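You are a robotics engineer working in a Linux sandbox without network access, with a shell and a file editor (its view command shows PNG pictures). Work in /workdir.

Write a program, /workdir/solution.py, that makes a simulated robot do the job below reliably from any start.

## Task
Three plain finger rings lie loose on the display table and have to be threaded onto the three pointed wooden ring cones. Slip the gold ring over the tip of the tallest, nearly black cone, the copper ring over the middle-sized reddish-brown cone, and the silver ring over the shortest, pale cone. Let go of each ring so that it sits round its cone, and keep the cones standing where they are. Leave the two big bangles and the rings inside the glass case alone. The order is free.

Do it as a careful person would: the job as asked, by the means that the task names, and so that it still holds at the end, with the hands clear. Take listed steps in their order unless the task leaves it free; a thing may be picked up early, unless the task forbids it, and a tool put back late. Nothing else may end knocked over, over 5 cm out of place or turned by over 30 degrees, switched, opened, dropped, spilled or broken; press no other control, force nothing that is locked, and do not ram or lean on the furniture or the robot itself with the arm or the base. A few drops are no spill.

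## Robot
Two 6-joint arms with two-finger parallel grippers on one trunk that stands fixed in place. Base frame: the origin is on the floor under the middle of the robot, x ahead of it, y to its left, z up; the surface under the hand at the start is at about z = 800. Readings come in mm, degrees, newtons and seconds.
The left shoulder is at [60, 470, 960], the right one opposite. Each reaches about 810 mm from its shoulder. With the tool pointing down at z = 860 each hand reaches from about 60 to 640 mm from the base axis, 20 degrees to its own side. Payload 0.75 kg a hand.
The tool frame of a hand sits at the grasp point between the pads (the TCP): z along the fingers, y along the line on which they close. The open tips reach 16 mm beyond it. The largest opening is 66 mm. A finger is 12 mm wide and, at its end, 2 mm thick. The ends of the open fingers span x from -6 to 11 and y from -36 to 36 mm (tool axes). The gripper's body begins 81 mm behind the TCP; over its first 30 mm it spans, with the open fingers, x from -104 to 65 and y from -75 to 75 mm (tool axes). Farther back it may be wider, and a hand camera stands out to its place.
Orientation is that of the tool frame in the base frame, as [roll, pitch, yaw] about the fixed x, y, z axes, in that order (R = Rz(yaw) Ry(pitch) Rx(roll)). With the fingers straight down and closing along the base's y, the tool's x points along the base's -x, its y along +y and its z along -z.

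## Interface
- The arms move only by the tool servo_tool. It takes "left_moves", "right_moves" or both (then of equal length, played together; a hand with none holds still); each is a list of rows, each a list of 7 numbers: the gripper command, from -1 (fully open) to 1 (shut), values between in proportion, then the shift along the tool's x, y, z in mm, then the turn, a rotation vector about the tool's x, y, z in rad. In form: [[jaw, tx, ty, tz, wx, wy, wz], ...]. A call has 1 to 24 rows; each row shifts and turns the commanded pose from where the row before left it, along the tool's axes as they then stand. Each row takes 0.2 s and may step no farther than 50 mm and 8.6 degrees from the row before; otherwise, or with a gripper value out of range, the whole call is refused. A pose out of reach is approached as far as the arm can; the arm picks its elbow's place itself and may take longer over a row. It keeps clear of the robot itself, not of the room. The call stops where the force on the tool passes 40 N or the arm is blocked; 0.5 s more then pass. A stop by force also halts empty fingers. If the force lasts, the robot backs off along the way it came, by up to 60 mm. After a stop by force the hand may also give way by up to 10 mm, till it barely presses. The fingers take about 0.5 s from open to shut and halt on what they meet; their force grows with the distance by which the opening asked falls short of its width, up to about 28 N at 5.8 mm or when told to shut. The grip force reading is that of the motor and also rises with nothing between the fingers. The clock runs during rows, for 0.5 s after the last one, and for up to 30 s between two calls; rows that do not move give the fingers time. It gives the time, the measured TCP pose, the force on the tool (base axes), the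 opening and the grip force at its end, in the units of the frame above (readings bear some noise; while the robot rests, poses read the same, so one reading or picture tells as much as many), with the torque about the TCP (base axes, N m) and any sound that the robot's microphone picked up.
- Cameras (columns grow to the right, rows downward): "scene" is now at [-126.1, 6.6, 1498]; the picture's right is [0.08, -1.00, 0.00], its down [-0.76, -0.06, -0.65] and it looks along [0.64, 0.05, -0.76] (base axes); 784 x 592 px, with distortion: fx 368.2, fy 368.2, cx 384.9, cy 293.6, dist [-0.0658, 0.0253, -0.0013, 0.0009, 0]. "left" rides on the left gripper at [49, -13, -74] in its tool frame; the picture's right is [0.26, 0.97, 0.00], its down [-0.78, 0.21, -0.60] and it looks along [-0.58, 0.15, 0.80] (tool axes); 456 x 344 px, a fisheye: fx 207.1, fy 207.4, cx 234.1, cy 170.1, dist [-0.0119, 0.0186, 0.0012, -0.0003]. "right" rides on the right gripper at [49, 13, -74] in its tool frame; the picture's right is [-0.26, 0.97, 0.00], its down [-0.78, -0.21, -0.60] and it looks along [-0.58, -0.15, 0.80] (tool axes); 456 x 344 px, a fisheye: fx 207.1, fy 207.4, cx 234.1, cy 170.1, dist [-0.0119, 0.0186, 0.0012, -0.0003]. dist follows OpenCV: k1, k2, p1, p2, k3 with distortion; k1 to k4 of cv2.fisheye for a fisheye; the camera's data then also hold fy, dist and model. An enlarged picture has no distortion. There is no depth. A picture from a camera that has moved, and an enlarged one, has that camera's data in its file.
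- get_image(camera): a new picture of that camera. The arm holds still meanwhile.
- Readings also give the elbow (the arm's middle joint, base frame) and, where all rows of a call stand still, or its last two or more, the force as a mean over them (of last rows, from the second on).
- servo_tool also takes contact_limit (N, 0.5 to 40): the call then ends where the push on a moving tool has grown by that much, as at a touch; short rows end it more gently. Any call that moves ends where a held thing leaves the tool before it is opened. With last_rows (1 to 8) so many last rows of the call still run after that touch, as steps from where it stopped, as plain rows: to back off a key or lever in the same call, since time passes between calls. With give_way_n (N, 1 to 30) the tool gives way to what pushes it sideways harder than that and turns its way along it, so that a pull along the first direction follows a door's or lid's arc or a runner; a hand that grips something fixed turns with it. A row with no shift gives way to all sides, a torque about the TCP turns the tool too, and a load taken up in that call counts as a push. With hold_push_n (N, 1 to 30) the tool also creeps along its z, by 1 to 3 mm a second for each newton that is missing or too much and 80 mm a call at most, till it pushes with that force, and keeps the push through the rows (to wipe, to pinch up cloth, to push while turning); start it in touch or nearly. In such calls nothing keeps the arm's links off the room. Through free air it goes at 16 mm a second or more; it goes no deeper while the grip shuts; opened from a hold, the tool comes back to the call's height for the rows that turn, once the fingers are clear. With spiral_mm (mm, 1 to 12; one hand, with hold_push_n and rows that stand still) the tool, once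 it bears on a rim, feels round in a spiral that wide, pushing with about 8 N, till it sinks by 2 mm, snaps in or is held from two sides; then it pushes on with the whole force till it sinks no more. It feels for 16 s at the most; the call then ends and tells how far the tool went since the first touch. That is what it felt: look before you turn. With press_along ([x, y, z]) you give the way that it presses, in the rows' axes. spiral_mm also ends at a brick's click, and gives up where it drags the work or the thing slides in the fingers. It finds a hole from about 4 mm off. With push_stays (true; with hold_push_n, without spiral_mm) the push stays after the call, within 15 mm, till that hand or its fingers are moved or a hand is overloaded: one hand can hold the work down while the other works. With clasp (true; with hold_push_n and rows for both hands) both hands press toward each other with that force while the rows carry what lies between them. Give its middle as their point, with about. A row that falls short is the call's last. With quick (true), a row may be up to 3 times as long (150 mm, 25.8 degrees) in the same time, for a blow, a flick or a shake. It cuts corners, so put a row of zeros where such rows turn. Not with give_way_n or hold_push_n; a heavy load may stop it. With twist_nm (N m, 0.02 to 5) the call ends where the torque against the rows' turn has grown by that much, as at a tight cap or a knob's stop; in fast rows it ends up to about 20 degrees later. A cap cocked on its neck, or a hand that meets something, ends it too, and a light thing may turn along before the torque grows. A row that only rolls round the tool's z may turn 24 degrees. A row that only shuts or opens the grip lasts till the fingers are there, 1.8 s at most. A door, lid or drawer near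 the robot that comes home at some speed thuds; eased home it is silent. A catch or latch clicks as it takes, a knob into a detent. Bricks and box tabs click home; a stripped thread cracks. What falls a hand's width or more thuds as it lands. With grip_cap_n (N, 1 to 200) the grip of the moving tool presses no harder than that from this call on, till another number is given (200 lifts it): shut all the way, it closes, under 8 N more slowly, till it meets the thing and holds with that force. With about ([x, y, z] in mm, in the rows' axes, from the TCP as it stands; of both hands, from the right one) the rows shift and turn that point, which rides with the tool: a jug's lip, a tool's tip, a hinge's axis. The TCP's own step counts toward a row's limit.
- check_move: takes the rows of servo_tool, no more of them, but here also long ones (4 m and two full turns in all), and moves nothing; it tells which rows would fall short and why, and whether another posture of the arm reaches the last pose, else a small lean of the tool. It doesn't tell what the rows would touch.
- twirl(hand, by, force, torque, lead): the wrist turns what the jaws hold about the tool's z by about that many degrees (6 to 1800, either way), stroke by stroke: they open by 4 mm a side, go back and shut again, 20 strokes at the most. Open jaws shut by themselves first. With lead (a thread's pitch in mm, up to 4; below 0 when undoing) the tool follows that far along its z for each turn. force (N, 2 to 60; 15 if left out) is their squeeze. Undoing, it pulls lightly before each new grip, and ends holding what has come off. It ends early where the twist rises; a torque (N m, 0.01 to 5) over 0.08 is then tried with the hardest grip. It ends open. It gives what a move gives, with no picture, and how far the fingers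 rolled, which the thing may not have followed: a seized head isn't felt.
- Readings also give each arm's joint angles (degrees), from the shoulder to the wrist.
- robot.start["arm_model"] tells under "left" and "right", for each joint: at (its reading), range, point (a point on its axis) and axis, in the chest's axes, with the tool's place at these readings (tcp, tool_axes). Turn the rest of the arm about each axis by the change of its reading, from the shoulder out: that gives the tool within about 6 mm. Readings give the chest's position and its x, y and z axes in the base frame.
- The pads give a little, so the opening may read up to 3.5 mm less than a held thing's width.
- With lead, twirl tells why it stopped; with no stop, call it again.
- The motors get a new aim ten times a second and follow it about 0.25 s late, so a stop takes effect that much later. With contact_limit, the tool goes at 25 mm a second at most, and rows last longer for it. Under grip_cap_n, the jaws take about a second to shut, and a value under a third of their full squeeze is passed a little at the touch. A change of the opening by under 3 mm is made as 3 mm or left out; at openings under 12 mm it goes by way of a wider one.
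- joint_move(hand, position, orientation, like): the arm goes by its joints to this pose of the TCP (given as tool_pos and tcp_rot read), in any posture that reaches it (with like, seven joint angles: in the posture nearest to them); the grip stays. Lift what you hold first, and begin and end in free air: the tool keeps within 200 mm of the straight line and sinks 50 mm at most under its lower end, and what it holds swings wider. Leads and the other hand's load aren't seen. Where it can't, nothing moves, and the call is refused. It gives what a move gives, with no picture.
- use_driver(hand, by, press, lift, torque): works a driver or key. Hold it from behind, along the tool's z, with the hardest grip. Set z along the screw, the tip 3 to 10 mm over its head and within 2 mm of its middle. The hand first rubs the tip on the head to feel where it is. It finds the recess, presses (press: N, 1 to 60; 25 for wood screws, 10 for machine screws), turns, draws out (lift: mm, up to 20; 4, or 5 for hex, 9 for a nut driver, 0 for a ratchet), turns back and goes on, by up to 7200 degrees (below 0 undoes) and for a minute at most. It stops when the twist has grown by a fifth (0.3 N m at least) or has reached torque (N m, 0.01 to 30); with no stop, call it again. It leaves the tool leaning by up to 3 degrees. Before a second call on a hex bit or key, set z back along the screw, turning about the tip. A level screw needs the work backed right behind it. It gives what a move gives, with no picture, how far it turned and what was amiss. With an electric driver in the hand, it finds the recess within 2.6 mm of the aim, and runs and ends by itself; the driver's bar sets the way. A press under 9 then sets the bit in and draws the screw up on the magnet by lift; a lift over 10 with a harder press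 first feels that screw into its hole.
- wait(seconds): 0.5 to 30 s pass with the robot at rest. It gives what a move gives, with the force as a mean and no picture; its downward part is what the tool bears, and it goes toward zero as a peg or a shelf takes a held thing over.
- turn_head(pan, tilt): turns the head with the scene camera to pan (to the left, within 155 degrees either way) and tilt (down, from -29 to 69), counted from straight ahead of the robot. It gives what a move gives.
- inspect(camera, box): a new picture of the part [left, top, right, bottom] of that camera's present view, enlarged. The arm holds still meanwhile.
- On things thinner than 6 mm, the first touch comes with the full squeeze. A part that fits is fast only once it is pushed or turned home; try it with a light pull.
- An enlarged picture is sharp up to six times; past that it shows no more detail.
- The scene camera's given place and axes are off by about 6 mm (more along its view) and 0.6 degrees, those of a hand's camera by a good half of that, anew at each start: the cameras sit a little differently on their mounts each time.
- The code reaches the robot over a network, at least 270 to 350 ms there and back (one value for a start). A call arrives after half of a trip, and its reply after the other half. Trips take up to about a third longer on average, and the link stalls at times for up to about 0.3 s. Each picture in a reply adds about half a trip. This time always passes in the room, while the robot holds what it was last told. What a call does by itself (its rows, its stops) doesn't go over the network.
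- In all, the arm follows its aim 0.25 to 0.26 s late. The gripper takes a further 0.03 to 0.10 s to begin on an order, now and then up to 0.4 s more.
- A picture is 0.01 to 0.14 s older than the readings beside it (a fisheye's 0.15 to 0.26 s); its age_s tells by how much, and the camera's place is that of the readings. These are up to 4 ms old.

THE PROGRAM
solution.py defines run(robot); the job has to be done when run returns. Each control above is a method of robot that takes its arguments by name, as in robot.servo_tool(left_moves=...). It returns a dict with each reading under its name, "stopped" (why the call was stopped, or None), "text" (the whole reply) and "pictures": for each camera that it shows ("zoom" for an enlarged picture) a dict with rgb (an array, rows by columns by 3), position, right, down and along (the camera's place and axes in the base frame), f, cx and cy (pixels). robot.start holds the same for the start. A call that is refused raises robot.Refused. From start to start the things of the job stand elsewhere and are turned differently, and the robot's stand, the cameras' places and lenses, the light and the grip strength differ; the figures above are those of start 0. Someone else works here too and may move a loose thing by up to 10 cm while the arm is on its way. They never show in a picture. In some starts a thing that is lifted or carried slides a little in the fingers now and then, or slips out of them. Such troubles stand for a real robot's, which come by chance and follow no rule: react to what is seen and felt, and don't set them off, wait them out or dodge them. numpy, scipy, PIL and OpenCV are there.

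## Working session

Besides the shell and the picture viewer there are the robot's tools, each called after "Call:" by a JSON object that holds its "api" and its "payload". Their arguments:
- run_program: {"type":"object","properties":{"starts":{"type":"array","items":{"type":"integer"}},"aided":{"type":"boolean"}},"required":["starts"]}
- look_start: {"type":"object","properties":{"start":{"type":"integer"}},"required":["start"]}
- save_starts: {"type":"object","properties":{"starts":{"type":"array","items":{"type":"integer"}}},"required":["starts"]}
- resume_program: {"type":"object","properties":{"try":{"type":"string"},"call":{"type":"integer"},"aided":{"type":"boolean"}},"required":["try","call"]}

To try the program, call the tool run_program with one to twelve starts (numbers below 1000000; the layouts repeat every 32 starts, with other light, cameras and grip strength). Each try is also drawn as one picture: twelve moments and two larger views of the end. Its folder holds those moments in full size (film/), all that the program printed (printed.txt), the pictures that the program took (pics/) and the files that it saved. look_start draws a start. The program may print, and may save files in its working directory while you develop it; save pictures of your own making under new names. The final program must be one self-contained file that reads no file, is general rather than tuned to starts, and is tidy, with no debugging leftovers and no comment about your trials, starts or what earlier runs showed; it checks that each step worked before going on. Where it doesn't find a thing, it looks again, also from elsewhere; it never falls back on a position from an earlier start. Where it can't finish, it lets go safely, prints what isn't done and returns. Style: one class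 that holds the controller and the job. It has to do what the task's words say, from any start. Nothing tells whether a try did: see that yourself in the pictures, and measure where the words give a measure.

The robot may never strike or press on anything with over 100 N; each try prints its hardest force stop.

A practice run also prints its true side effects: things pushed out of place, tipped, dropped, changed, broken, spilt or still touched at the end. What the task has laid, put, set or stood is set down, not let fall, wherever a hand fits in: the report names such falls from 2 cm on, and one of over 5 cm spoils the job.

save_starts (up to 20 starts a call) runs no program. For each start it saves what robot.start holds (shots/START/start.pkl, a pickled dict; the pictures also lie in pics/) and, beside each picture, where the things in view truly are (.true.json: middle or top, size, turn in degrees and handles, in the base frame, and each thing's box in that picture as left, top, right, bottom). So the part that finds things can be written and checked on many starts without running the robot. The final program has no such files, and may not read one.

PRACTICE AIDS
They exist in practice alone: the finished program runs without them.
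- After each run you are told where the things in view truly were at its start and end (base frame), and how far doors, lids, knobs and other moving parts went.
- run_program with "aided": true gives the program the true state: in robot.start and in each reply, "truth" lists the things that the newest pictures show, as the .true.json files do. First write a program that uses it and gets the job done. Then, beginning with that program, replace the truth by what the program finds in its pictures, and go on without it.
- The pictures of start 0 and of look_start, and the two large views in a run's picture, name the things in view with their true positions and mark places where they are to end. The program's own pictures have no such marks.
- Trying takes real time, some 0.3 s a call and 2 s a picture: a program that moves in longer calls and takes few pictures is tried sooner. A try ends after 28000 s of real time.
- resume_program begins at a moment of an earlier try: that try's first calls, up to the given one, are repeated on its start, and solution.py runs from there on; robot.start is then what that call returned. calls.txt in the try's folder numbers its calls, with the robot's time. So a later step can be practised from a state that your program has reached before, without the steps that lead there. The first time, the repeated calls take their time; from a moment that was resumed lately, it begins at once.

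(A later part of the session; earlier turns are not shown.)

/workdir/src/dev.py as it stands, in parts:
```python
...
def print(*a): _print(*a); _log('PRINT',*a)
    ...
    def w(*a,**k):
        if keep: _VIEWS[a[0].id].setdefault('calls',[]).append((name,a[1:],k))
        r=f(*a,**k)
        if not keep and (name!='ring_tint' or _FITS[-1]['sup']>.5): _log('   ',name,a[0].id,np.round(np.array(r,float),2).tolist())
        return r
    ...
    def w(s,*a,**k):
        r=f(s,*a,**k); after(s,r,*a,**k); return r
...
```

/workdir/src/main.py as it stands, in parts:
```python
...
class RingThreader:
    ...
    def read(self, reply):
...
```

Call:
{"api": "run_program", "payload": {"starts": [2,5,9,18,22,24]}}

```text
start 2: the program ran to its end; ended at 305 s after 145 calls; force stops 0; side effects: none; picture: runs/017_start2/film.png
truly, at the start (base frame, mm): plain ring middle [380.0, 155.0, 802.0], turned -53.0 degrees; ring cone middle [401.0, 22.0, 842.0], turned 133.0 degrees; plain ring middle [249.0, -127.0, 802.0], turned -42.0 degrees; ring cone middle [387.0, -48.0, 835.0], turned 25.0 degrees; plain ring middle [290.0, -374.0, 802.0], turned 61.0 degrees; ring cone middle [403.0, -223.0, 825.0], turned -149.0 degrees; jewellery tray middle [522.0, -160.0, 808.0], turned -90.0 degrees; sponge middle [520.0, -400.0, 816.0]; copper bangle middle [520.0, 60.0, 806.0], turned -90.0 degrees; silver bangle middle [520.0, 160.0, 806.0], turned -90.0 degrees; ring box lid middle [525.0, 280.0, 829.0], turned -96.0 degrees; earring card middle [520.0, -530.0, 803.0], turned -96.0 degrees; ring box middle [525.0, 280.0, 816.0], turned -96.0 degrees
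truly, at the end (base frame, mm): plain ring middle [401.0, 22.0, 887.0], turned -51.0 degrees; ring cone middle [401.0, 22.0, 842.0], turned 133.0 degrees; plain ring middle [388.0, -48.0, 872.0], turned -54.0 degrees; ring cone middle [387.0, -48.0, 835.0], turned 25.0 degrees; plain ring middle [403.0, -224.0, 852.0], turned 68.0 degrees; ring cone middle [403.0, -223.0, 825.0], turned -149.0 degrees; sponge middle [520.0, -400.0, 816.0]; ring box lid middle [525.0, 370.0, 829.0], turned -82.0 degrees; earring card middle [520.0, -530.0, 803.0], turned -96.0 degrees; ring box middle [525.0, 370.0, 816.0], turned -82.0 degrees; ring box lid middle [525.0, 280.0, 829.0], turned -96.0 degrees; ring box middle [525.0, 280.0, 816.0], turned -96.0 degrees; card wallet middle [520.0, -660.0, 804.0], turned -83.0 degrees; jewellery tray middle [522.0, -160.0, 808.0], turned -90.0 degrees
Trouble: the cone is not where it was seen.
Done: the silver ring is on its cone.
Done: the copper ring is on its cone.
Done: the gold ring is on its cone.

start 5: the program ran to its end; ended at 293 s after 141 calls; force stops 0; side effects: none; picture: runs/017_start5/film.png
truly, at the start (base frame, mm): plain ring middle [339.0, -24.0, 802.0], turned -138.0 degrees; ring cone middle [354.0, 35.0, 842.0], turned -1.0 degrees; plain ring middle [312.0, -143.0, 802.0], turned -108.0 degrees; ring cone middle [401.0, -85.0, 835.0], turned -17.0 degrees; plain ring middle [415.0, -339.0, 802.0], turned 158.0 degrees; ring cone middle [408.0, -228.0, 825.0], turned -156.0 degrees; sponge middle [570.0, -350.0, 816.0]; copper bangle middle [570.0, 53.0, 806.0], turned -90.0 degrees; jewellery tray middle [572.0, -110.0, 808.0], turned -90.0 degrees; silver bangle middle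 [570.0, 153.0, 806.0], turned -90.0 degrees; earring card middle [570.0, -480.0, 803.0], turned -96.0 degrees; ring box lid middle [575.0, 273.0, 829.0], turned -96.0 degrees; ring box middle [575.0, 273.0, 816.0], turned -96.0 degrees; card wallet middle [570.0, -610.0, 804.0], turned -83.0 degrees; bead brooch middle [760.0, -377.0, 813.0], turned -90.0 degrees; ring box lid middle [575.0, 363.0, 829.0], turned -82.0 degrees
truly, at the end (base frame, mm): plain ring middle [354.0, 36.0, 887.0], turned -120.0 degrees; ring cone middle [354.0, 35.0, 842.0], turned 0.0 degrees; plain ring middle [401.0, -84.0, 872.0], turned -122.0 degrees; ring cone middle [401.0, -85.0, 835.0], turned -18.0 degrees; plain ring middle [408.0, -228.0, 852.0], turned 158.0 degrees; ring cone middle [408.0, -228.0, 825.0], turned -156.0 degrees; ring box lid middle [575.0, 363.0, 829.0], turned -82.0 degrees; earring card middle [570.0, -480.0, 803.0], turned -96.0 degrees; sponge middle [570.0, -350.0, 816.0]; ring box middle [575.0, 363.0, 816.0], turned -82.0 degrees; card wallet middle [570.0, -610.0, 804.0], turned -83.0 degrees; ring box lid middle [575.0, 273.0, 829.0], turned -96.0 degrees; ring box middle [575.0, 273.0, 816.0], turned -96.0 degrees
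truly, parts that move: long glass case lid turns from 0 (shut) to 105 (open) degrees: -0 at the start, -0 to -0 on the way, -0 at the end
Trouble: the ring is not where it was seen.
Done: the silver ring is on its cone.
Done: the copper ring is on its cone.
Done: the gold ring is on its cone.

start 9: the program ran to its end; ended at 257 s after 118 calls; force stops 0; side effects: none; picture: runs/017_start9/film.png
truly, at the start (base frame, mm): plain ring middle [456.0, 16.0, 802.0], turned 41.0 degrees; ring cone middle [401.0, 75.0, 842.0], turned 54.0 degrees; plain ring middle [389.0, -255.0, 802.0], turned -63.0 degrees; ring cone middle [390.0, -208.0, 835.0], turned -96.0 degrees; plain ring middle [396.0, -458.0, 802.0], turned 65.0 degrees; ring cone middle [311.0, -324.0, 825.0], turned 145.0 degrees; copper bangle middle [570.0, -49.0, 806.0], turned -90.0 degrees; silver bangle middle [570.0, 51.0, 806.0], turned -90.0 degrees; ring box lid middle [575.0, 171.0, 829.0], turned -96.0 degrees; ring box middle [575.0, 171.0, 816.0], turned -96.0 degrees; jewellery tray middle [572.0, -210.0, 808.0], turned -90.0 degrees; sponge middle [570.0, -450.0, 816.0]; ring box lid middle [575.0, 261.0, 829.0], turned -82.0 degrees; ring box middle [575.0, 261.0, 816.0], turned -82.0 degrees
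truly, at the end (base frame, mm): plain ring middle [401.0, 75.0, 887.0], turned 21.0 degrees; ring cone middle [401.0, 75.0, 842.0], turned 54.0 degrees; plain ring middle [391.0, -209.0, 872.0], turned -107.0 degrees; ring cone middle [390.0, -208.0, 835.0], turned -96.0 degrees; plain ring middle [312.0, -324.0, 852.0], turned 96.0 degrees; ring cone middle [311.0, -324.0, 825.0], turned 145.0 degrees; sponge middle [570.0, -450.0, 816.0]; earring card middle [570.0, -580.0, 803.0], turned -96.0 degrees; ring box lid middle [575.0, 261.0, 829.0], turned -82.0 degrees; ring box middle [575.0, 261.0, 816.0], turned -82.0 degrees; card wallet middle [570.0, -710.0, 804.0], turned -83.0 degrees; jewellery tray middle [572.0, -210.0, 808.0], turned -90.0 degrees
truly, parts that move: long glass case lid turns from 0 (shut) to 105 (open) degrees: -0 at the start, -0 to -0 on the way, -0 at the end
Done: the silver ring is on its cone.
Done: the copper ring is on its cone.
Done: the gold ring is on its cone.

start 18: the program ran to its end; ended at 2019 s after 957 calls; force stops 0; side effects: none; picture: runs/017_start18/film.png
truly, at the start (base frame, mm): plain ring middle [302.0, 81.0, 802.0], turned -109.0 degrees; ring cone middle [450.0, 151.0, 842.0], turned 147.0 degrees; plain ring middle [482.0, -26.0, 802.0], turned 23.0 degrees; ring cone middle [412.0, 87.0, 835.0], turned 140.0 degrees; plain ring middle [323.0, -87.0, 802.0], turned -126.0 degrees; ring cone middle [403.0, -87.0, 825.0], turned -79.0 degrees; jewellery tray middle [522.0, -160.0, 808.0], turned -90.0 degrees; silver bangle middle [574.0, 250.0, 806.0], turned -90.0 degrees; copper bangle middle [574.0, 150.0, 806.0], turned -90.0 degrees; ring box lid middle [579.0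, 370.0, 829.0], turned -96.0 degrees; ring box middle [579.0, 370.0, 816.0], turned -96.0 degrees; ring box lid middle [579.0, 460.0, 829.0], turned -82.0 degrees; sponge middle [520.0, -400.0, 816.0]; ring box middle [579.0, 460.0, 816.0], turned -82.0 degrees; basket lid middle [750.0, -170.0, 863.0], turned -90.0 degrees; round palm bag middle [714.0, 31.0, 819.0], turned -90.0 degrees
truly, at the end (base frame, mm): plain ring middle [302.0, 81.0, 802.0], turned -109.0 degrees; ring cone middle [450.0, 151.0, 842.0], turned 147.0 degrees; plain ring middle [482.0, -26.0, 802.0], turned 23.0 degrees; ring cone middle [412.0, 87.0, 835.0], turned 140.0 degrees; plain ring middle [402.0, -87.0, 852.0], turned -116.0 degrees; ring cone middle [403.0, -87.0, 825.0], turned -79.0 degrees; sponge middle [520.0, -400.0, 816.0]; earring card middle [520.0, -530.0, 803.0], turned -96.0 degrees; ring box lid middle [579.0, 460.0, 829.0], turned -82.0 degrees; ring box lid middle [579.0, 370.0, 829.0], turned -96.0 degrees; ring box middle [579.0, 460.0, 816.0], turned -82.0 degrees; ring box middle [579.0, 370.0, 816.0], turned -96.0 degrees; card wallet middle [520.0, -660.0, 804.0], turned -83.0 degrees; silver bangle middle [574.0, 250.0, 806.0], turned -90.0 degrees; jewellery tray middle [522.0, -160.0, 808.0], turned -90.0 degrees
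truly, parts that move: long glass case lid turns from 0 (shut) to 105 (open) degrees: -0 at the start, -0 to -0 on the way, -0 at the end
Trouble: the fingertips did not come down beside the ring.
Trouble: the fingertips did not come down beside the ring.
Trouble: the fingertips did not come down beside the ring.
Trouble: the fingertips did not come down beside the ring.
Trouble: the fingertips did not come down beside the ring.
Trouble: the fingertips did not come down beside the ring.
Trouble: the fingertips did not come down beside the ring.
Trouble: the gold ring or its cone is nowhere to be seen.
Trouble: the copper ring or its cone is nowhere to be seen.
Trouble: the gold ring or its cone is nowhere to be seen.
Trouble: the copper ring or its cone is nowhere to be seen.
Trouble: the gold ring or its cone is nowhere to be seen.
Trouble: the copper ring or its cone is nowhere to be seen.
Trouble: the gold ring or its cone is nowhere to be seen.
Trouble: the copper ring or its cone is nowhere to be seen.
Trouble: the gold ring or its cone is nowhere to be seen.
Done: the silver ring is on its cone.
Not done: the copper ring is not on its cone.
Not done: the gold ring is not on its cone.

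start 22: the program ran to its end; ended at 1920 s after 770 calls; force stops 0; side effects: none; picture: runs/017_start22/film.png
truly, at the start (base frame, mm): plain ring middle [468.0, 159.0, 802.0], turned -11.0 degrees; ring cone middle [486.0, 253.0, 842.0], turned -162.0 degrees; plain ring middle [504.0, 72.0, 802.0], turned 164.0 degrees; ring cone middle [359.0, 103.0, 835.0], turned -39.0 degrees; plain ring middle [329.0, -67.0, 802.0], turned 151.0 degrees; ring cone middle [459.0, -54.0, 825.0], turned -39.0 degrees; jewellery tray middle [572.0, -110.0, 808.0], turned -90.0 degrees; copper bangle middle [602.0, 200.0, 806.0], turned -90.0 degrees; silver bangle middle [602.0, 300.0, 806.0], turned -90.0 degrees; sponge middle [570.0, -350.0, 816.0]; ring box lid middle [607.0, 420.0, 829.0], turned -96.0 degrees; ring box middle [607.0, 420.0, 816.0], turned -96.0 degrees
truly, at the end (base frame, mm): plain ring middle [485.0, 253.0, 887.0], turned 5.0 degrees; ring cone middle [486.0, 253.0, 842.0], turned -162.0 degrees; plain ring middle [359.0, 103.0, 872.0], turned 160.0 degrees; ring cone middle [359.0, 103.0, 835.0], turned -39.0 degrees; plain ring middle [459.0, -54.0, 852.0], turned 149.0 degrees; ring cone middle [459.0, -54.0, 825.0], turned -39.0 degrees; earring card middle [570.0, -480.0, 803.0], turned -96.0 degrees; sponge middle [570.0, -350.0, 816.0]; ring box lid middle [607.0, 510.0, 829.0], turned -82.0 degrees; ring box lid middle [607.0, 420.0, 829.0], turned -96.0 degrees; ring box middle [607.0, 510.0, 816.0], turned -82.0 degrees; card wallet middle [570.0, -610.0, 804.0], turned -83.0 degrees; ring box middle [607.0, 420.0, 816.0], turned -96.0 degrees; silver bangle middle [602.0, 300.0, 806.0], turned -90.0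 degrees
truly, parts that move: long glass case lid turns from 0 (shut) to 105 (open) degrees: -0 at the start, -0 to -0 on the way, -0 at the end
Trouble: the ring is not where it was seen.
Trouble: the ring is not where it was seen.
Trouble: the gold ring or its cone is nowhere to be seen.
Trouble: the copper ring or its cone is nowhere to be seen.
Trouble: the ring is not where it was seen.
Trouble: the ring is not where it was seen.
Trouble: the copper ring or its cone is nowhere to be seen.
Trouble: the gold ring or its cone is nowhere to be seen.
Trouble: the ring is not where it was seen.
Trouble: the ring is not where it was seen.
Trouble: the copper ring or its cone is nowhere to be seen.
Trouble: the gold ring or its cone is nowhere to be seen.
Trouble: the copper ring or its cone is nowhere to be seen.
Trouble: the ring is not where it was seen.
Trouble: the gold ring or its cone is nowhere to be seen.
Trouble: the ring is not where it was seen.
Trouble: the copper ring or its cone is nowhere to be seen.
Trouble: the gold ring or its cone is nowhere to be seen.
Trouble: the gold ring or its cone is nowhere to be seen.
Trouble: the copper ring or its cone is nowhere to be seen.
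Done: the silver ring is on its cone.
Not done: the copper ring is not on its cone.
Not done: the gold ring is not on its cone.

start 24: the program ran to its end; ended at 391 s after 177 calls; force stops 0; side effects: none; picture: runs/017_start24/film.png
truly, at the start (base frame, mm): plain ring middle [361.0, 112.0, 802.0], turned -144.0 degrees; ring cone middle [415.0, 226.0, 842.0], turned 92.0 degrees; plain ring middle [373.0, 22.0, 802.0], turned -152.0 degrees; ring cone middle [481.0, 60.0, 835.0], turned 1.0 degrees; plain ring middle [409.0, -123.0, 802.0], turned 104.0 degrees; ring cone middle [344.0, -131.0, 825.0], turned 31.0 degrees; jewellery tray middle [572.0, -160.0, 808.0], turned -90.0 degrees; copper bangle middle [570.0, 117.0, 806.0], turned -90.0 degrees; sponge middle [570.0, -400.0, 816.0]; silver bangle middle [570.0, 217.0, 806.0], turned -90.0 degrees; ring box lid middle [575.0, 337.0, 829.0], turned -96.0 degrees; ring box middle [575.0, 337.0, 816.0], turned -96.0 degrees
truly, at the end (base frame, mm): plain ring middle [414.0, 226.0, 887.0], turned -128.0 degrees; ring cone middle [415.0, 226.0, 842.0], turned 92.0 degrees; plain ring middle [481.0, 59.0, 872.0], turned -141.0 degrees; ring cone middle [481.0, 60.0, 835.0], turned 0.0 degrees; plain ring middle [344.0, -132.0, 852.0], turned 116.0 degrees; ring cone middle [344.0, -131.0, 825.0], turned 31.0 degrees; ring box lid middle [575.0, 427.0, 829.0], turned -82.0 degrees; sponge middle [570.0, -400.0, 816.0]; ring box middle [575.0, 427.0, 816.0], turned -82.0 degrees; earring card middle [570.0, -530.0, 803.0], turned -96.0 degrees; ring box lid middle [575.0, 337.0, 829.0], turned -96.0 degrees; ring box middle [575.0, 337.0, 816.0], turned -96.0 degrees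; card wallet middle [570.0, -660.0, 804.0], turned -83.0 degrees; silver bangle middle [570.0, 217.0, 806.0], turned -90.0 degrees
truly, parts that move: long glass case lid turns from 0 (shut) to 105 (open) degrees: -0 at the start, -0 to -0 on the way, -0 at the end
Trouble: the ring is not where it was seen.
Done: the silver ring is on its cone.
Done: the copper ring is on its cone.
Done: the gold ring is on its cone.
```

```bash
cd /workdir; cat > sm.py <<'E'
import sys,glob,re
for f in sorted(glob.glob(f'runs/{sys.argv[1]}*/log.txt')):
    L=open(f).read().split('\n'); o=[]; hops=0; cone=''
    for l in L:
        if l.startswith('PLAN'): w=l.split(); o.append(f'\n   {w[1]} {w[2][0]} L{w[4]} T{w[6]}'); hops=0
        elif ' hop ' in l: hops+=1
        elif 'CONE' in l: cone=re.sub(r'\s+',' ',l[l.index('off'):])
        elif l.startswith('LETGO'): o.append(f'h{hops} {cone}')
        elif l.startswith(('TEXT','PRINT')) and 'Done' not in l: o.append('!'+l[5:200])
    print(f.split('/')[1],L[-2][:8],*o)
E
python sm.py 017
```

```text
017_start18 cpu 288. 
   silver r L0 T-20 h3 off [-1. -0.1 -0.1] held [-0. -0.1 -2.3] [-0. 0.] 
   copper l L30 T20 ! Trouble: the fingertips did not come down beside the ring. 
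   gold l L0 T0 ! Trouble: the fingertips did not come down beside the ring. 
   copper l L30 T20 ! Trouble: the fingertips did not come down beside the ring. 
   gold l L0 T0 ! Trouble: the fingertips did not come down beside the ring. 
   copper l L30 T-10 ! Trouble: the fingertips did not come down beside the ring. 
   gold l L0 T0 ! Trouble: the fingertips did not come down beside the ring. 
   copper l L30 T-10 ! Trouble: the fingertips did not come down beside the ring. ! Trouble: the gold ring or its cone is nowhere to be seen. ! Trouble: the copper ring or its cone is nowhere to be seen. ! Trouble: the gold ring or its cone is nowhere to be seen. ! Trouble: the copper ring or its cone is nowhere to be seen. ! Trouble: the gold ring or its cone is nowhere to be seen. ! Trouble: the copper ring or its cone is nowhere to be seen. ! Trouble: the gold ring or its cone is nowhere to be seen. ! Trouble: the copper ring or its cone is nowhere to be seen. ! Trouble: the gold ring or its cone is nowhere to be seen. ! Not done: the copper ring is not on its cone. ! Not done: the gold ring is not on its cone.
017_start2 cpu 42.9 
   silver r L0 T0 h2 off [ 0.4 -0.6 -0.2] held [ 1. -0.1 -2.6] [0.4 0.3] 
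   copper r L0 T-0 ! Trouble: the cone is not where it was seen. h4 off [ 0.9 0.3 -0.2] held [ 0.1 -0.1 -2.6] [0.1 0.5] 
   gold l L10 T-0 h4 off [ 0.5 -0.4 -0.1] held [ 0.5 0.2 -5.4] [-0.4 0. ]
017_start22 cpu 404. 
   silver r L10 T-0 ! Trouble: the ring is not where it was seen. 
   copper l L15 T-0 h2 off [ 0.3 -0.1 -0. ] held [ 2.5 0.2 -2.1] [ 0.1 -0.3] 
   gold l L0 T0 h2 off [-0.6 -0.5 -0.5] held [ 2.8 0.3 -1.7] [ 0.1 -0. ] 
   silver r L10 T0 h3 off [ 0.3 0.2 -0.3] held [ 0.1 -0.1 -1.5] [0.6 0.1] 
   copper l L15 T-120 ! Trouble: the ring is not where it was seen. ! Trouble: the gold ring or its cone is nowhere to be seen. ! Trouble: the copper ring or its cone is nowhere to be seen. 
   gold l L15 T-120 ! Trouble: the ring is not where it was seen. 
   silver r L20 T-50 ! Trouble: the ring is not where it was seen. ! Trouble: the copper ring or its cone is nowhere to be seen. ! Trouble: the gold ring or its cone is nowhere to be seen. 
   silver l L40 T-70 ! Trouble: the ring is not where it was seen. 
   silver r L20 T-50 ! Trouble: the ring is not where it was seen. ! Trouble: the copper ring or its cone is nowhere to be seen. ! Trouble: the gold ring or its cone is nowhere to be seen. ! Trouble: the copper ring or its cone is nowhere to be seen. 
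   silver r L20 T10 ! Trouble: the ring is not where it was seen. ! Trouble: the gold ring or its cone is nowhere to be seen. 
   silver l L15 T40 ! Trouble: the ring is not where it was seen. ! Trouble: the copper ring or its cone is nowhere to be seen. ! Trouble: the gold ring or its cone is nowhere to be seen. ! Trouble: the gold ring or its cone is nowhere to be seen. ! Trouble: the copper ring or its cone is nowhere to be seen. ! Not done: the copper ring is not on its cone. ! Not done: the gold ring is not on its cone.
017_start24 cpu 55.5 
   silver r L0 T0 ! Trouble: the ring is not where it was seen. 
   copper l L20 T0 h7 off [ 0.2 -0.7 -0.3] held [ 1.1 0.1 -3.6] [ 0.5 -0.3] 
   gold l L0 T0 h3 off [-0.9 0.3 -0.5] held [ 0.1 0.2 -2.1] [-0.5 1.1] 
   silver r L0 T0 h3 off [ 0.1 -1.1 -0.4] held [ 0.6 -0.2 -3.4] [0.1 0.2]
017_start5 cpu 42.5 
   silver r L0 T0 ! Trouble: the ring is not where it was seen. 
   copper r L0 T10 h4 off [-0.7 0.9 0.3] held [ 0.3 0.1 -6.1] [0.4 0.3] 
   gold r L20 T-10 h3 off [0.1 0.6 0.4] held [ 3.4 0.1 -1.1] [0.2 1.2] 
   silver r L0 T0 h1 off [-0.2 0.2 -0.1] held [ 0.9 0. -1.9] [-0.4 -0.5]
017_start9 cpu 38.1 
   silver r L0 T0 h3 off [ 0.7 0.3 -0.3] held [ 0. 0. -2.8] [-0.1 0.2] 
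   copper r L15 T50 h2 off [ 0.9 -0.5 -0.4] held [ 0.5 0.1 -1.8] [0.4 0.3] 
   gold r L30 T20 h2 off [ 0.3 -0.2 0.1] held [ 0.7 -0. -1.4] [0.4 0.1]
```

```bash
cd /workdir && wc -l src/main.py && cat src/main.py | sed -n 1,520p
```

```text
840 src/main.py
"""Threads three finger rings onto their display cones.

The head camera finds the rings and cones. The hand camera then measures each
one against the fingertips by fitting its known outline to the picture's edges.
Lengths are in mm. A pose is [x, y, z, a, b]: a point on a round thing's axis
(a ring's top, a cone's foot) and the axis direction (a, b, 1).
"""
from types import SimpleNamespace

import cv2
import numpy as np
from scipy.spatial.transform import Rotation

# The things of the job.
TABLE_Z = 800.0
RING_INNER, RING_OUTER, RING_HEIGHT = 8.45, 9.83, 5.0
CONE_FOOT, CONE_TIP, CONE_FACETS = 17.0, 3.0, 14
CONE_HEIGHTS = {"silver": 50.0, "copper": 70.0, "gold": 85.0}
# How each metal tints what it mirrors: log of green/red and of blue/green.
METAL_TINTS = {"gold": (-0.18, -0.75), "copper": (-0.40, -0.53), "silver": (-0.01, -0.04)}

# The hand, in tool axes.
MAX_OPENING, WORK_OPENING = 66.0, 36.0
FIRM_SQUEEZE, LIGHT_SQUEEZE = 15.0, 4.0
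GRIP = np.array([4.3, 0.0, 13.5])
FINGER_CORNERS = np.array([[-9.5, 2.3, -9], [-0.5, -0.15, 16], [9.1, -0.1, 16],
                           [9.1, 2.3, 16], [12.25, 8.45, 1]])
HAND_BOXES = np.array([  # corners of one half of it: the open finger (4), camera, rail, bracket
    [[-5, 18, 6], [12, 28, 16]], [[-9, 18, -6], [14, 37, 6]],
    [[-14, 19, -20], [17, 46, -6]], [[-26, 19, -81], [26, 54, -20]],
    [[36, -32, -111], [70, 32, -62]], [[-40, -75, -200], [40, 75, -81]],
    [[-104, -30, -200], [-40, 30, -81]]], float)

# The arms. A moving joint trails its command by sag + direction * friction.
JOINTS = [0, 1, 3, 4, 5, 6]
FRICTION = np.radians([0.12, 0.85, 0.35, 0.08, 0.25, 0.1])
LAG_DRIFT = np.radians([[0.15, 0.05], [0.45, 0.25], [0.35, 0.25],
                        [0.15, 0.04], [0.2, 0.1], [0.15, 0.05]])
LAG_NOISE = np.radians([0.1, 0.15, 0.2, 0.15, 0.2, 0.15])
WRIST_LENGTH, WRIST_REACH = 200.0, (190.0, 580.0)
TRAVEL_Z = TABLE_Z + 125.0
UP = np.array([0.0, 0.0, 1.0])

# How often a ring is tried in all, and how often with one hold on it.
MAX_TRIES, MAX_TRIPS = 8, 3


def unit(v):
    return v / (np.linalg.norm(v, axis=-1, keepdims=True) + 1e-9)


def turn(vector):
    return Rotation.from_rotvec(vector).as_matrix()


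def turn_vector(matrix):
    return Rotation.from_matrix(matrix).as_rotvec()


def tool_axes(heading, lean):
    """Fingers down, closing level, their tips leaning out toward the heading (rad)."""
    return turn(UP * heading) @ turn([0, -lean, 0]) @ np.diag([-1.0, 1.0, -1.0])


def at_height(point, z):
    return np.array([point[0], point[1], z])


def upright(point):
    return np.r_[point, 0.0, 0.0]


def axis_of(pose):
    return unit(np.concatenate([pose[..., 3:], np.ones_like(pose[..., :1])], -1))


def grid(radius, step, first=0):
    """Pose changes that fill a disc in two neighbouring entries of the pose."""
    ticks = np.arange(-int(radius / step), int(radius / step) + 1) * step
    disc = np.stack(np.meshgrid(ticks, ticks), -1).reshape(-1, 2)
    disc = disc[np.linalg.norm(disc, axis=1) <= radius + step / 2]
    return np.pad(disc, ((0, 0), (first, 3 - first)))


def pieces(start, end, count):
    """A line cut into short pieces, each given by its two ends."""
    points = np.linspace(start, end, count + 1)
    return np.stack([points[:-1], points[1:]], 1)


def round_outline(lines, radius, taper=0.0):
    """Returns a function that gives a round thing's outline for many poses at once.

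    The ends of the lines are [radius, height, angle, limb]. Angles count from
    the side that faces the camera; limb is a share of the silhouette's angle.
    """
    parts = np.vstack([pieces(*line) for line in lines])
    middles = parts.mean(1, keepdims=True)
    r, h, angle, limb = np.moveaxis(middles + 0.1 * (parts - middles), -1, 0).astype(np.float32)

    def outline(view, poses):
        axis, eye = axis_of(poses), view.origin - poses[:, :3]
        above = (eye * axis).sum(1)
        aside = eye - above[:, None] * axis
        front = unit(aside)
        rim = (radius - taper * above) / (np.linalg.norm(aside, axis=1) + 1e-9)
        swing = angle + limb * np.arccos(np.clip(rim, -1, 0.9)).astype(np.float32)[:, None, None]
        local = np.stack(np.broadcast_arrays(r * np.cos(swing), r * np.sin(swing), h), -1)
        frame = np.stack([front, np.cross(axis, front), axis], 1)
        return (local.reshape(len(poses), -1, 3) @ frame + poses[:, None, :3]).reshape(local.shape)
    return outline


def ring_outline(detail=12):
    return round_outline(
        [([RING_OUTER, 0, -np.pi, 0], [RING_OUTER, 0, np.pi, 0], 4 * detail),
         ([RING_INNER, 0, -np.pi, 0], [RING_INNER, 0, np.pi, 0], 4 * detail),
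         ([RING_OUTER, -RING_HEIGHT, 0, -0.7], [RING_OUTER, -RING_HEIGHT, 0, 0.7], detail)],
        RING_OUTER)


def cone_outline(height, detail=12):
    """The cone as a smooth one, a little inside the corners of its facets."""
    foot, tip = 0.988 * CONE_FOOT, 0.988 * CONE_TIP
    lines = [([foot, 0, 0, -1], [foot, 0, 0, 1], 3 * detail),
             ([tip, height, -np.pi, 0], [tip, height, np.pi, 0], detail)]
    lines += [([foot, 0, 0, side], [tip, height, 0, side], 2 * detail) for side in (-1, 1)]
    return round_outline(lines, foot, (foot - tip) / height)


def rigid_outline(parts):
    def outline(_, poses):
        turns = turn(np.cross(UP, axis_of(poses)))
        return np.einsum("nij,pkj->npki", turns, parts) + poses[:, None, None, :3]
    return outline


def finger_outline(opening):
    corners = FINGER_CORNERS + [0, opening / 2, 0] - GRIP
    finger = np.vstack([pieces(corners[i], corners[i + 1], 12)[1:-1] for i in (0, 1, 3)])
    return rigid_outline(np.vstack([finger, finger * [1, -1, 1]]))


def behind_ring(view, points, ring):
    """Which of the points the ring's band hides."""
    rays, axis = points - view.origin, axis_of(ring)
    rims = ring[:3] - view.origin - np.outer([0, RING_HEIGHT], axis)
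    radii = [np.linalg.norm(rays * (rim @ axis / (rays @ axis))[:, None] - rim, axis=1)
             for rim in rims]
    return (np.min(radii, 0) < RING_OUTER + 0.7) & (np.max(radii, 0) > RING_INNER - 0.7)


def facet_outline(view, pose, height, phase, ring):
    """The exact outline of a faceted cone near this pose, without what the ring hides."""
    angles = (np.arange(CONE_FACETS + 1) + phase) * 2 * np.pi / CONE_FACETS
    spokes = np.c_[np.cos(angles), np.sin(angles), 0 * angles]
    foot, tip = spokes * CONE_FOOT, spokes * CONE_TIP + UP * height
    tilt = turn(np.cross(UP, axis_of(pose)))
    normals = np.cross(foot[1:] - foot[:-1], tip[1:] - foot[1:])
    facing = (normals * ((view.origin - pose[:3]) @ tilt - foot[1:])).sum(1) > 0
    parts = np.vstack(
        [pieces(tip[k], tip[k + 1], 2) for k in range(CONE_FACETS)]
        + [pieces(foot[k], foot[k + 1], 8) for k in np.flatnonzero(facing)]
        + [pieces(foot[k], tip[k], 36) for k in np.flatnonzero(facing != np.roll(facing, 1))])
    return rigid_outline(parts[~behind_ring(view, parts.mean(1) @ tilt.T + pose[:3], ring)])


def picture_axes(picture):
    return np.array([picture["right"], picture["down"], picture["along"]])


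def make_view(picture, origin, axes):
    rgb = cv2.GaussianBlur(picture["rgb"].astype(np.float32), (0, 0), 1.0)
    dy, dx = np.gradient(np.log(rgb + 20), axis=(0, 1))
    edges = np.dstack([(dx * dx - dy * dy).sum(2), (2 * dx * dy).sum(2),
                       (dx * dx + dy * dy).sum(2)])
    return SimpleNamespace(rgb=rgb, edges=edges, origin=origin, axes=axes, f=picture["f"],
                           centre=np.array([picture["cx"], picture["cy"]]))


def project(view, points):
    local = (points.reshape(-1, 3) - view.origin) @ view.axes.T
    return (view.centre + view.f * local[:, :2] / local[:, 2:]).reshape(*points.shape[:-1], 2)


def pixels_per_mm(view, point):
    return view.f / ((point[:3] - view.origin) @ view.axes[2])


def sample(image, pixels):
    return cv2.remap(image, pixels.astype(np.float32), None, cv2.INTER_LINEAR,
                     borderMode=cv2.BORDER_REPLICATE)


def trace(view, outline, poses):
    """The outline's points and normals in the picture, for each pose."""
    ends = project(view, outline(view, np.atleast_2d(poses)))
    first, second = ends[:, :, 0], ends[:, :, 1]
    return (first + second) / 2, unit(second - first)[..., ::-1] * [1, -1]


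def agreement(view, outline, poses, blur):
    """For each pose, how well the edges within about blur mm run along the outline."""
    sigma = max(0.5, blur * pixels_per_mm(view, poses.mean(0)))
    edges = cv2.GaussianBlur(view.edges, (0, 0), sigma)
    field = edges[..., :2] / (edges[..., 2:] + 6e-4 / (1 + sigma))
    field[[0, -1]] = field[:, [0, -1]] = 0
    scores = []
    for batch in np.array_split(poses, len(poses) // 1000 + 1):
        points, normals = trace(view, outline, batch)
        found, nx, ny = sample(field, points), normals[..., 0], normals[..., 1]
        scores.append((found[..., 0] * (nx * nx - ny * ny) + found[..., 1] * 2 * nx * ny).mean(1))
    return np.concatenate(scores)


def search(view, outline, pose, changes, blur, depth=0.0):
    """The best of the changed poses, each also tried up to depth nearer and farther."""
    sight = pose[:3] - view.origin
    steps = int(np.ceil(depth / (0.02 * np.linalg.norm(sight))))
    poses = np.vstack([pose + changes + upright(0.02 * k * sight)
                       for k in range(-steps, steps + 1)])
    return poses[np.argmax(agreement(view, outline, poses, blur))]


def nearest_edges(view, points, normals, reach):
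    """The strongest edge near each point along its normal, and how clear it is (0 to 1)."""
    offsets = np.arange(-reach - 1, reach + 1.01, 0.5)
    colours = sample(view.rgb, points[:, None] + offsets[:, None] * normals[:, None])
    slope = np.linalg.norm(colours[:, 2:] - colours[:, :-2], axis=2)
    peaks = (slope[:, 1:-1] > slope[:, :-2]) & (slope[:, 1:-1] >= slope[:, 2:])
    contrast = peaks * slope[:, 1:-1] / (colours[:, 2:-2].mean(2) + 20)
    best = np.argmax(contrast * np.exp(-(offsets[2:-2] / reach) ** 2), axis=1)
    rows = np.arange(len(best))
    before, top, after = (slope[rows, best + k] for k in range(3))
    shift = 0.25 * (before - after) / np.minimum(before - 2 * top + after, -1e-6)
    offset = offsets[best + 2] + np.clip(shift, -0.25, 0.25)
    return points + offset[:, None] * normals, np.clip(contrast[rows, best] / 0.03 - 0.5, 0, 1)


def fit(view, outline, guess, spread, slack=0.5):
    """Fits the outline to the edges; returns its pose and the share that lies on edges."""
    pose, spread, scale = guess, np.array(spread) + 1e-6, pixels_per_mm(view, guess)
    for reach in np.maximum(2.0, scale * np.array([1.0, 0.8, 0.6, 0.4, 0.3])):
        points, normals = trace(view, outline, np.vstack([pose, pose + np.eye(5) * 1e-3]))
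        edges, clarity = nearest_edges(view, points[0], normals[0], reach)
        misses = ((points - edges) * normals[0]).sum(2)
        miss, slopes = misses[0], (misses[1:] - misses[0]).T * spread / 1e-3
        step = np.zeros(5)
        for limit in reach * np.array([1, 0.5, 0.3, 0.3]):
            weighted = slopes.T * clarity / (1 + ((miss + slopes @ step) / limit) ** 2) ** 2
            step = -np.linalg.solve(weighted @ slopes + np.eye(5),
                                    weighted @ miss + (pose - guess) / spread)
        pose = pose + step * spread
    return pose, np.mean(clarity * (np.abs(miss + slopes @ step) < slack * reach))


def fit_ring(view, guess, radius, depth=0.0, tilt=0.0):
    outline = ring_outline()
    pose = search(view, ring_outline(4), guess, grid(radius, 1.2), 0.6)
    pose = search(view, outline, pose, grid(2.1, 0.3), 0.1, depth)
    return fit(view, outline, pose, [3, 3, depth, tilt, tilt])


def fit_cone(view, guess, height, radius, depth=0.0, tilt=0.0):
    outline, tilts = cone_outline(height), grid(tilt, 2.5 / height, first=3)
    changes = (grid(radius, 1.8)[:, None] + tilts).reshape(-1, 5)
    pose = search(view, cone_outline(height, 5), guess, changes, 0.8)
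    pose = search(view, outline, pose, grid(2.4, 0.6), 0.3, depth)
    pose = search(view, outline, pose, grid(tilt / 2, 0.6 / height, first=3), 0.3)
    return fit(view, outline, pose, [3, 3, depth, 0.01 + tilt / 4, 0.01 + tilt / 4])


def fit_facets(view, pose, height, ring):
    """Refines a cone's pose, above all its distance, by finding how its facets are turned."""
    fits = [fit(view, facet_outline(view, pose, height, phase, ring), pose,
                [3, 3, 3, 0.02, 0.02], 0.15) for phase in np.arange(0, 1, 0.1)]
    return max(fits, key=lambda result: result[1])[0]


def likely_places(view, outline, poses, count):
    """Up to count separate poses at which the outline fits well, the best first."""
    scores, places = agreement(view, outline, poses, 1.0), []
    while len(places) < count and scores.max() > 0.35:
        places.append(poses[np.argmax(scores)])
        scores[np.linalg.norm(poses - places[-1], axis=1) < 18] = 0
    return places


def ring_tint(view, pose):
    """The colour of a ring's outer wall against that of the table which it mirrors."""
    tones = []
    for radius, z in ((RING_OUTER, -RING_HEIGHT / 2), (RING_OUTER + 3, -RING_HEIGHT)):
        band = round_outline([([radius, z, -0.8, 0], [radius, z, 0.8, 0], 30)], RING_OUTER)
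        tones.append(np.diff(np.log(sample(view.rgb, trace(view, band, pose)[0])[0] + 4)))
    return np.median(tones[0] - tones[1], axis=0)


def ring_metal(view, pose):
    """The metal whose tint is nearest to the ring's, and how far from it the ring's is."""
    tint = ring_tint(view, pose)
    misses = {metal: np.linalg.norm((tint - value) * [1.4, 0.7])
              for metal, value in METAL_TINTS.items()}
    return min(misses.items(), key=lambda item: item[1])


def lies_on_wood(view, pose):
    circle = round_outline([([16, -RING_HEIGHT, -np.pi, 0], [16, -RING_HEIGHT, np.pi, 0], 40)], 16)
    red, _, blue = sample(view.rgb, trace(view, circle, pose)[0])[0].T + 4
    return np.median(np.log(red / blue)) > 0.4


def clutter_round(view, ring):
    """Places near a ring where the picture shows something other than the bare table."""
    offsets = grid(50, 3)[:, :3]
    points = at_height(ring, TABLE_Z) + offsets[np.linalg.norm(offsets, axis=1) > 18]
    tones = np.log(sample(view.rgb, project(view, points)[None])[0] + 10)
    tones -= np.median(tones, axis=0)
    return points[(np.ptp(tones, axis=1) > 0.3) | (tones.mean(1) < -0.9)]


def clearance(grip, axes, balls):
    """The least gap between the hand and some balls, given as rows of x, y, z, radius."""
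    balls = np.reshape(balls, (-1, 4))
    local = ((balls[:, :3] - grip) @ axes + GRIP)[:, None]
    local[..., 1] = np.abs(local[..., 1])
    outside = np.maximum(HAND_BOXES[:, 0] - local, local - HAND_BOXES[:, 1])
    gaps = np.linalg.norm(np.maximum(outside, 0), axis=2) + np.minimum(outside.max(2), 0)
    return np.min(gaps - balls[:, 3:], initial=100.0)


def forward(arm, angles):
    """The TCP, the tool's axes and the Jacobian at these joint angles."""
    rotation, shift, axes, points = np.eye(3), np.zeros(3), [], []
    for axis, point, angle in zip(arm.joint_axes, arm.joint_points, angles - arm.model_angles):
        axes.append(rotation @ axis)
        points.append(rotation @ point + shift)
        step = turn(axis * angle)
        rotation, shift = rotation @ step, shift + rotation @ (point - step @ point)
    tcp = rotation @ arm.model_tcp + shift
    return tcp, rotation @ arm.model_axes, np.hstack([np.cross(axes, tcp - points), axes]).T


def inverse(arm, grip, axes, angles):
    """The joint angles near the given ones that bring the fingertips to this pose."""
    for _ in range(30):
        tcp, now, jacobian = forward(arm, angles)
        error = np.r_[grip - axes @ GRIP - tcp, turn_vector(axes @ now.T)]
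        if np.abs(error).max() < 1e-5:
            return angles
        step = np.linalg.solve(jacobian, error)
        angles = angles + step / max(1.0, np.abs(step).max() / 0.2)
    raise RuntimeError(f"the {arm.name} arm cannot reach {np.round(grip)}")


def fine_step(arm, shift, least=0.0):
    """Joint steps for a small shift that leave the shoulder, which sticks the most, at rest."""
    jacobian, free, step = forward(arm, arm.angles)[2], [0, 2, 4], np.zeros(6)
    levers = (jacobian[:3] + np.cross(jacobian[3:].T, arm.axes @ GRIP).T)[:, free]
    turns = np.linalg.solve(levers, shift)
    step[free] = turns * (np.abs(turns) * np.linalg.norm(levers, axis=0) > least)
    return step


def heading_to(arm, point):
    return np.arctan2(point[1] - arm.shoulder[1], point[0] - arm.shoulder[0])


def tilt_error(arm, grip):
    """Turns the hand's axes as read into its true ones. It swings round with the arm."""
    return turn(turn(UP * heading_to(arm, grip)) @ arm.tilt)


class RingThreader:
    """The arm controller and the job. A step that fails raises RuntimeError."""

    def __init__(self, robot):
        self.robot = robot
        self.head = robot.start["pictures"]["scene"]
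        self.arms = [self.describe_arm(name) for name in ("left", "right")]
        self.rings, self.cones, self.done = {}, {}, set()
        self.load, self.empty_places = None, []
        self.read(robot.start)
        for arm in self.arms:
            self.reset_command(arm)
            arm.eye = (arm.lens["position"] - arm.grip) @ arm.axes
            arm.eye_axes = picture_axes(arm.lens) @ arm.axes

    # Moving.

    def describe_arm(self, name):
        start = self.robot.start
        model, chest = start["arm_model"][name], np.array(start["chest position"])
        return SimpleNamespace(
            name=name, lens=start["pictures"][name], shoulder=model["point"][1] + chest,
            joint_points=(model["point"] + chest)[JOINTS],
            joint_axes=unit(np.array(model["axis"])[JOINTS]),
            model_angles=np.radians(model["at"])[JOINTS], model_tcp=model["tcp"] + chest,
            model_axes=turn(turn_vector(np.transpose(model["tool_axes"]))),
            lag=np.c_[np.zeros(6), FRICTION], opening=MAX_OPENING, tilt=np.zeros(3),
            squeeze=FIRM_SQUEEZE, offset=np.zeros(3), calibrated=False, parked=False)

    def read(self, reply):
        for arm in self.arms:
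            axes = Rotation.from_euler("xyz", reply[arm.name + "_tcp_rot"], degrees=True).as_matrix()
            angles = np.radians(reply[arm.name + "_joint angles"])[JOINTS]
            arm.grip = reply[arm.name + "_tool_pos"] + axes @ GRIP
            arm.axes = tilt_error(arm, arm.grip) @ axes
            arm.width = reply[arm.name + "_width"]
            # The pose is read more finely than the joints, unless the elbow is nearly straight.
            arm.angles = inverse(arm, arm.grip, axes, angles) if angles[2] > 0.5 else angles

    def reset_command(self, arm):
        """Takes the command to be where the arm stands; the next move shows the true sag."""
        arm.command = arm.angles
        arm.lag_doubt = np.array([np.diag(drift ** 2) for drift in LAG_DRIFT * [3, 1]])

    def play(self, arm, commands):
        """Sends joint commands as rows of tool steps."""
        poses = [forward(arm, angles) for angles in [arm.command, *commands]]
        jaw = 1 - 2 * arm.opening / MAX_OPENING
        rows = [np.r_[jaw, (tcp - start) @ before, turn_vector(before.T @ axes)].tolist()
                for (start, before, _), (tcp, axes, _) in zip(poses, poses[1:])]
        arm.parked = False
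        for first in range(0, len(rows), 24):
            moves = {arm.name + "_moves": rows[first:first + 24]}
            reply = self.robot.servo_tool(**moves, grip_cap_n=arm.squeeze)
            self.read(reply)
            arm.command = commands[first:first + 24][-1]
            if reply["stopped"]:
                self.reset_command(arm)
                raise RuntimeError(f"the {arm.name} arm was stopped: {reply['stopped']}")

    def follow(self, arm, path, learn=True):
        """Moves along a joint path, with each joint's command leading it by its lag."""
        start, anchor, way, commands = arm.angles, arm.angles, np.zeros(6), []
        for before, angles in zip([start, *path], path):
            moved = np.abs(angles - anchor) > 7e-4
            new_way = np.where(moved, np.sign(angles - anchor), way)
            lead = arm.lag[:, 0] + new_way * arm.lag[:, 1]
            if not commands or np.any(new_way[1:3] != way[1:3]):
                commands.append(before + lead)
            commands.append(angles + lead)
            anchor, way = np.where(moved, angles, anchor), new_way
        self.play(arm, commands + commands[-1:] * 2)
        if learn:
            self.learn_lag(arm, way, np.abs(arm.angles - start)[1:3].max())

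    def learn_lag(self, arm, way, travel):
        """One Kalman step per joint on its sag and friction, which drift with the posture."""
        for j, seen in enumerate(arm.command - arm.angles):
            doubt = arm.lag_doubt[j] + np.diag(LAG_DRIFT[j] ** 2) * min(travel + 0.02, 1)
            row = np.array([1, way[j]]) * abs(way[j])
            gain = doubt @ row / (row @ doubt @ row + LAG_NOISE[j] ** 2)
            arm.lag[j] += gain * (seen - row @ arm.lag[j])
            arm.lag_doubt[j] = doubt - np.outer(gain, row @ doubt)

    def glide(self, arm, goal, axes, pace=28.0, learn=True):
        """Takes the fingertips straight to the goal, easing in and out; pace is mm a row."""
        swing = turn_vector(axes @ arm.axes.T)
        rows = max(np.linalg.norm(goal - arm.grip) / pace, np.linalg.norm(swing) / 0.11)
        path = [arm.angles]
        for t in np.linspace(0, 1, int(1.5 * rows) + 3)[1:]:
            share = t * t * (3 - 2 * t)
            grip = arm.grip + share * (goal - arm.grip)
            as_read = tilt_error(arm, grip).T @ turn(swing * share) @ arm.axes
            path.append(inverse(arm, grip, as_read, path[-1]))
        self.follow(arm, path[1:], learn)

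    def nudge(self, arm, goal, learn=True):
        step = fine_step(arm, goal - arm.grip, 0.5)
        self.follow(arm, [arm.angles + step / 2, arm.angles + step], learn)

    def hop(self, arm, goal, learn=True):
        """Lifts a little, shifts over the goal and comes straight down on it."""
        lift, end = fine_step(arm, UP * 7), arm.angles + fine_step(arm, goal - arm.grip)
        # The waist always takes a run-up from the same side, which makes its lag repeat.
        aside = end + lift + [0.009, 0, 0, 0, 0, 0]
        path = [arm.angles + lift / 2, arm.angles + lift, aside, aside, end + lift]
        self.follow(arm, path + [end + lift * share for share in np.linspace(1, 0, 5)], learn)

    def reach(self, arm, goal, axes, pace, tolerance):
        self.glide(arm, goal, axes, pace)
        for _ in range(4):
            miss = np.linalg.norm(goal - arm.grip)
            if miss < tolerance:
                break
            if miss > 5:
                self.glide(arm, goal, axes, 4)
            else:
                self.nudge(arm, goal)

    def set_opening(self, arm, opening):
        arm.opening = opening
        self.play(arm, [arm.command] * 5)

    def rise(self, arm):
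        if arm.grip[2] < TRAVEL_Z - 8:
            self.reach(arm, at_height(arm.grip, TRAVEL_Z), arm.axes, 10, 6)

    def travel(self, arm, goal, axes):
        """Goes to the goal above the cones, never winding the wrist up the long way."""
        self.rise(arm)
        if np.linalg.norm(turn_vector(axes @ arm.axes.T)) > 1.7:
            midway = (arm.grip + goal) / 2
            self.glide(arm, midway, tool_axes(heading_to(arm, midway), np.arccos(-axes[2, 2])))
        self.glide(arm, goal, axes)

    def park(self):
        """Takes both hands to the sides, out of the head camera's and each other's way."""
        for arm in self.arms:
            if not arm.parked:
                self.travel(arm, arm.shoulder + [240, 0, 70], tool_axes(0, 0))
                arm.parked = True

    # Looking.

    def zoom(self, camera, lens, origin, axes, points, radius):
        """An enlarged view of what lies within the radius of one or more points."""
        local = (np.atleast_2d(points) - origin) @ axes.T
        matrix = np.array([[lens["f"], 0, lens["cx"]],
```

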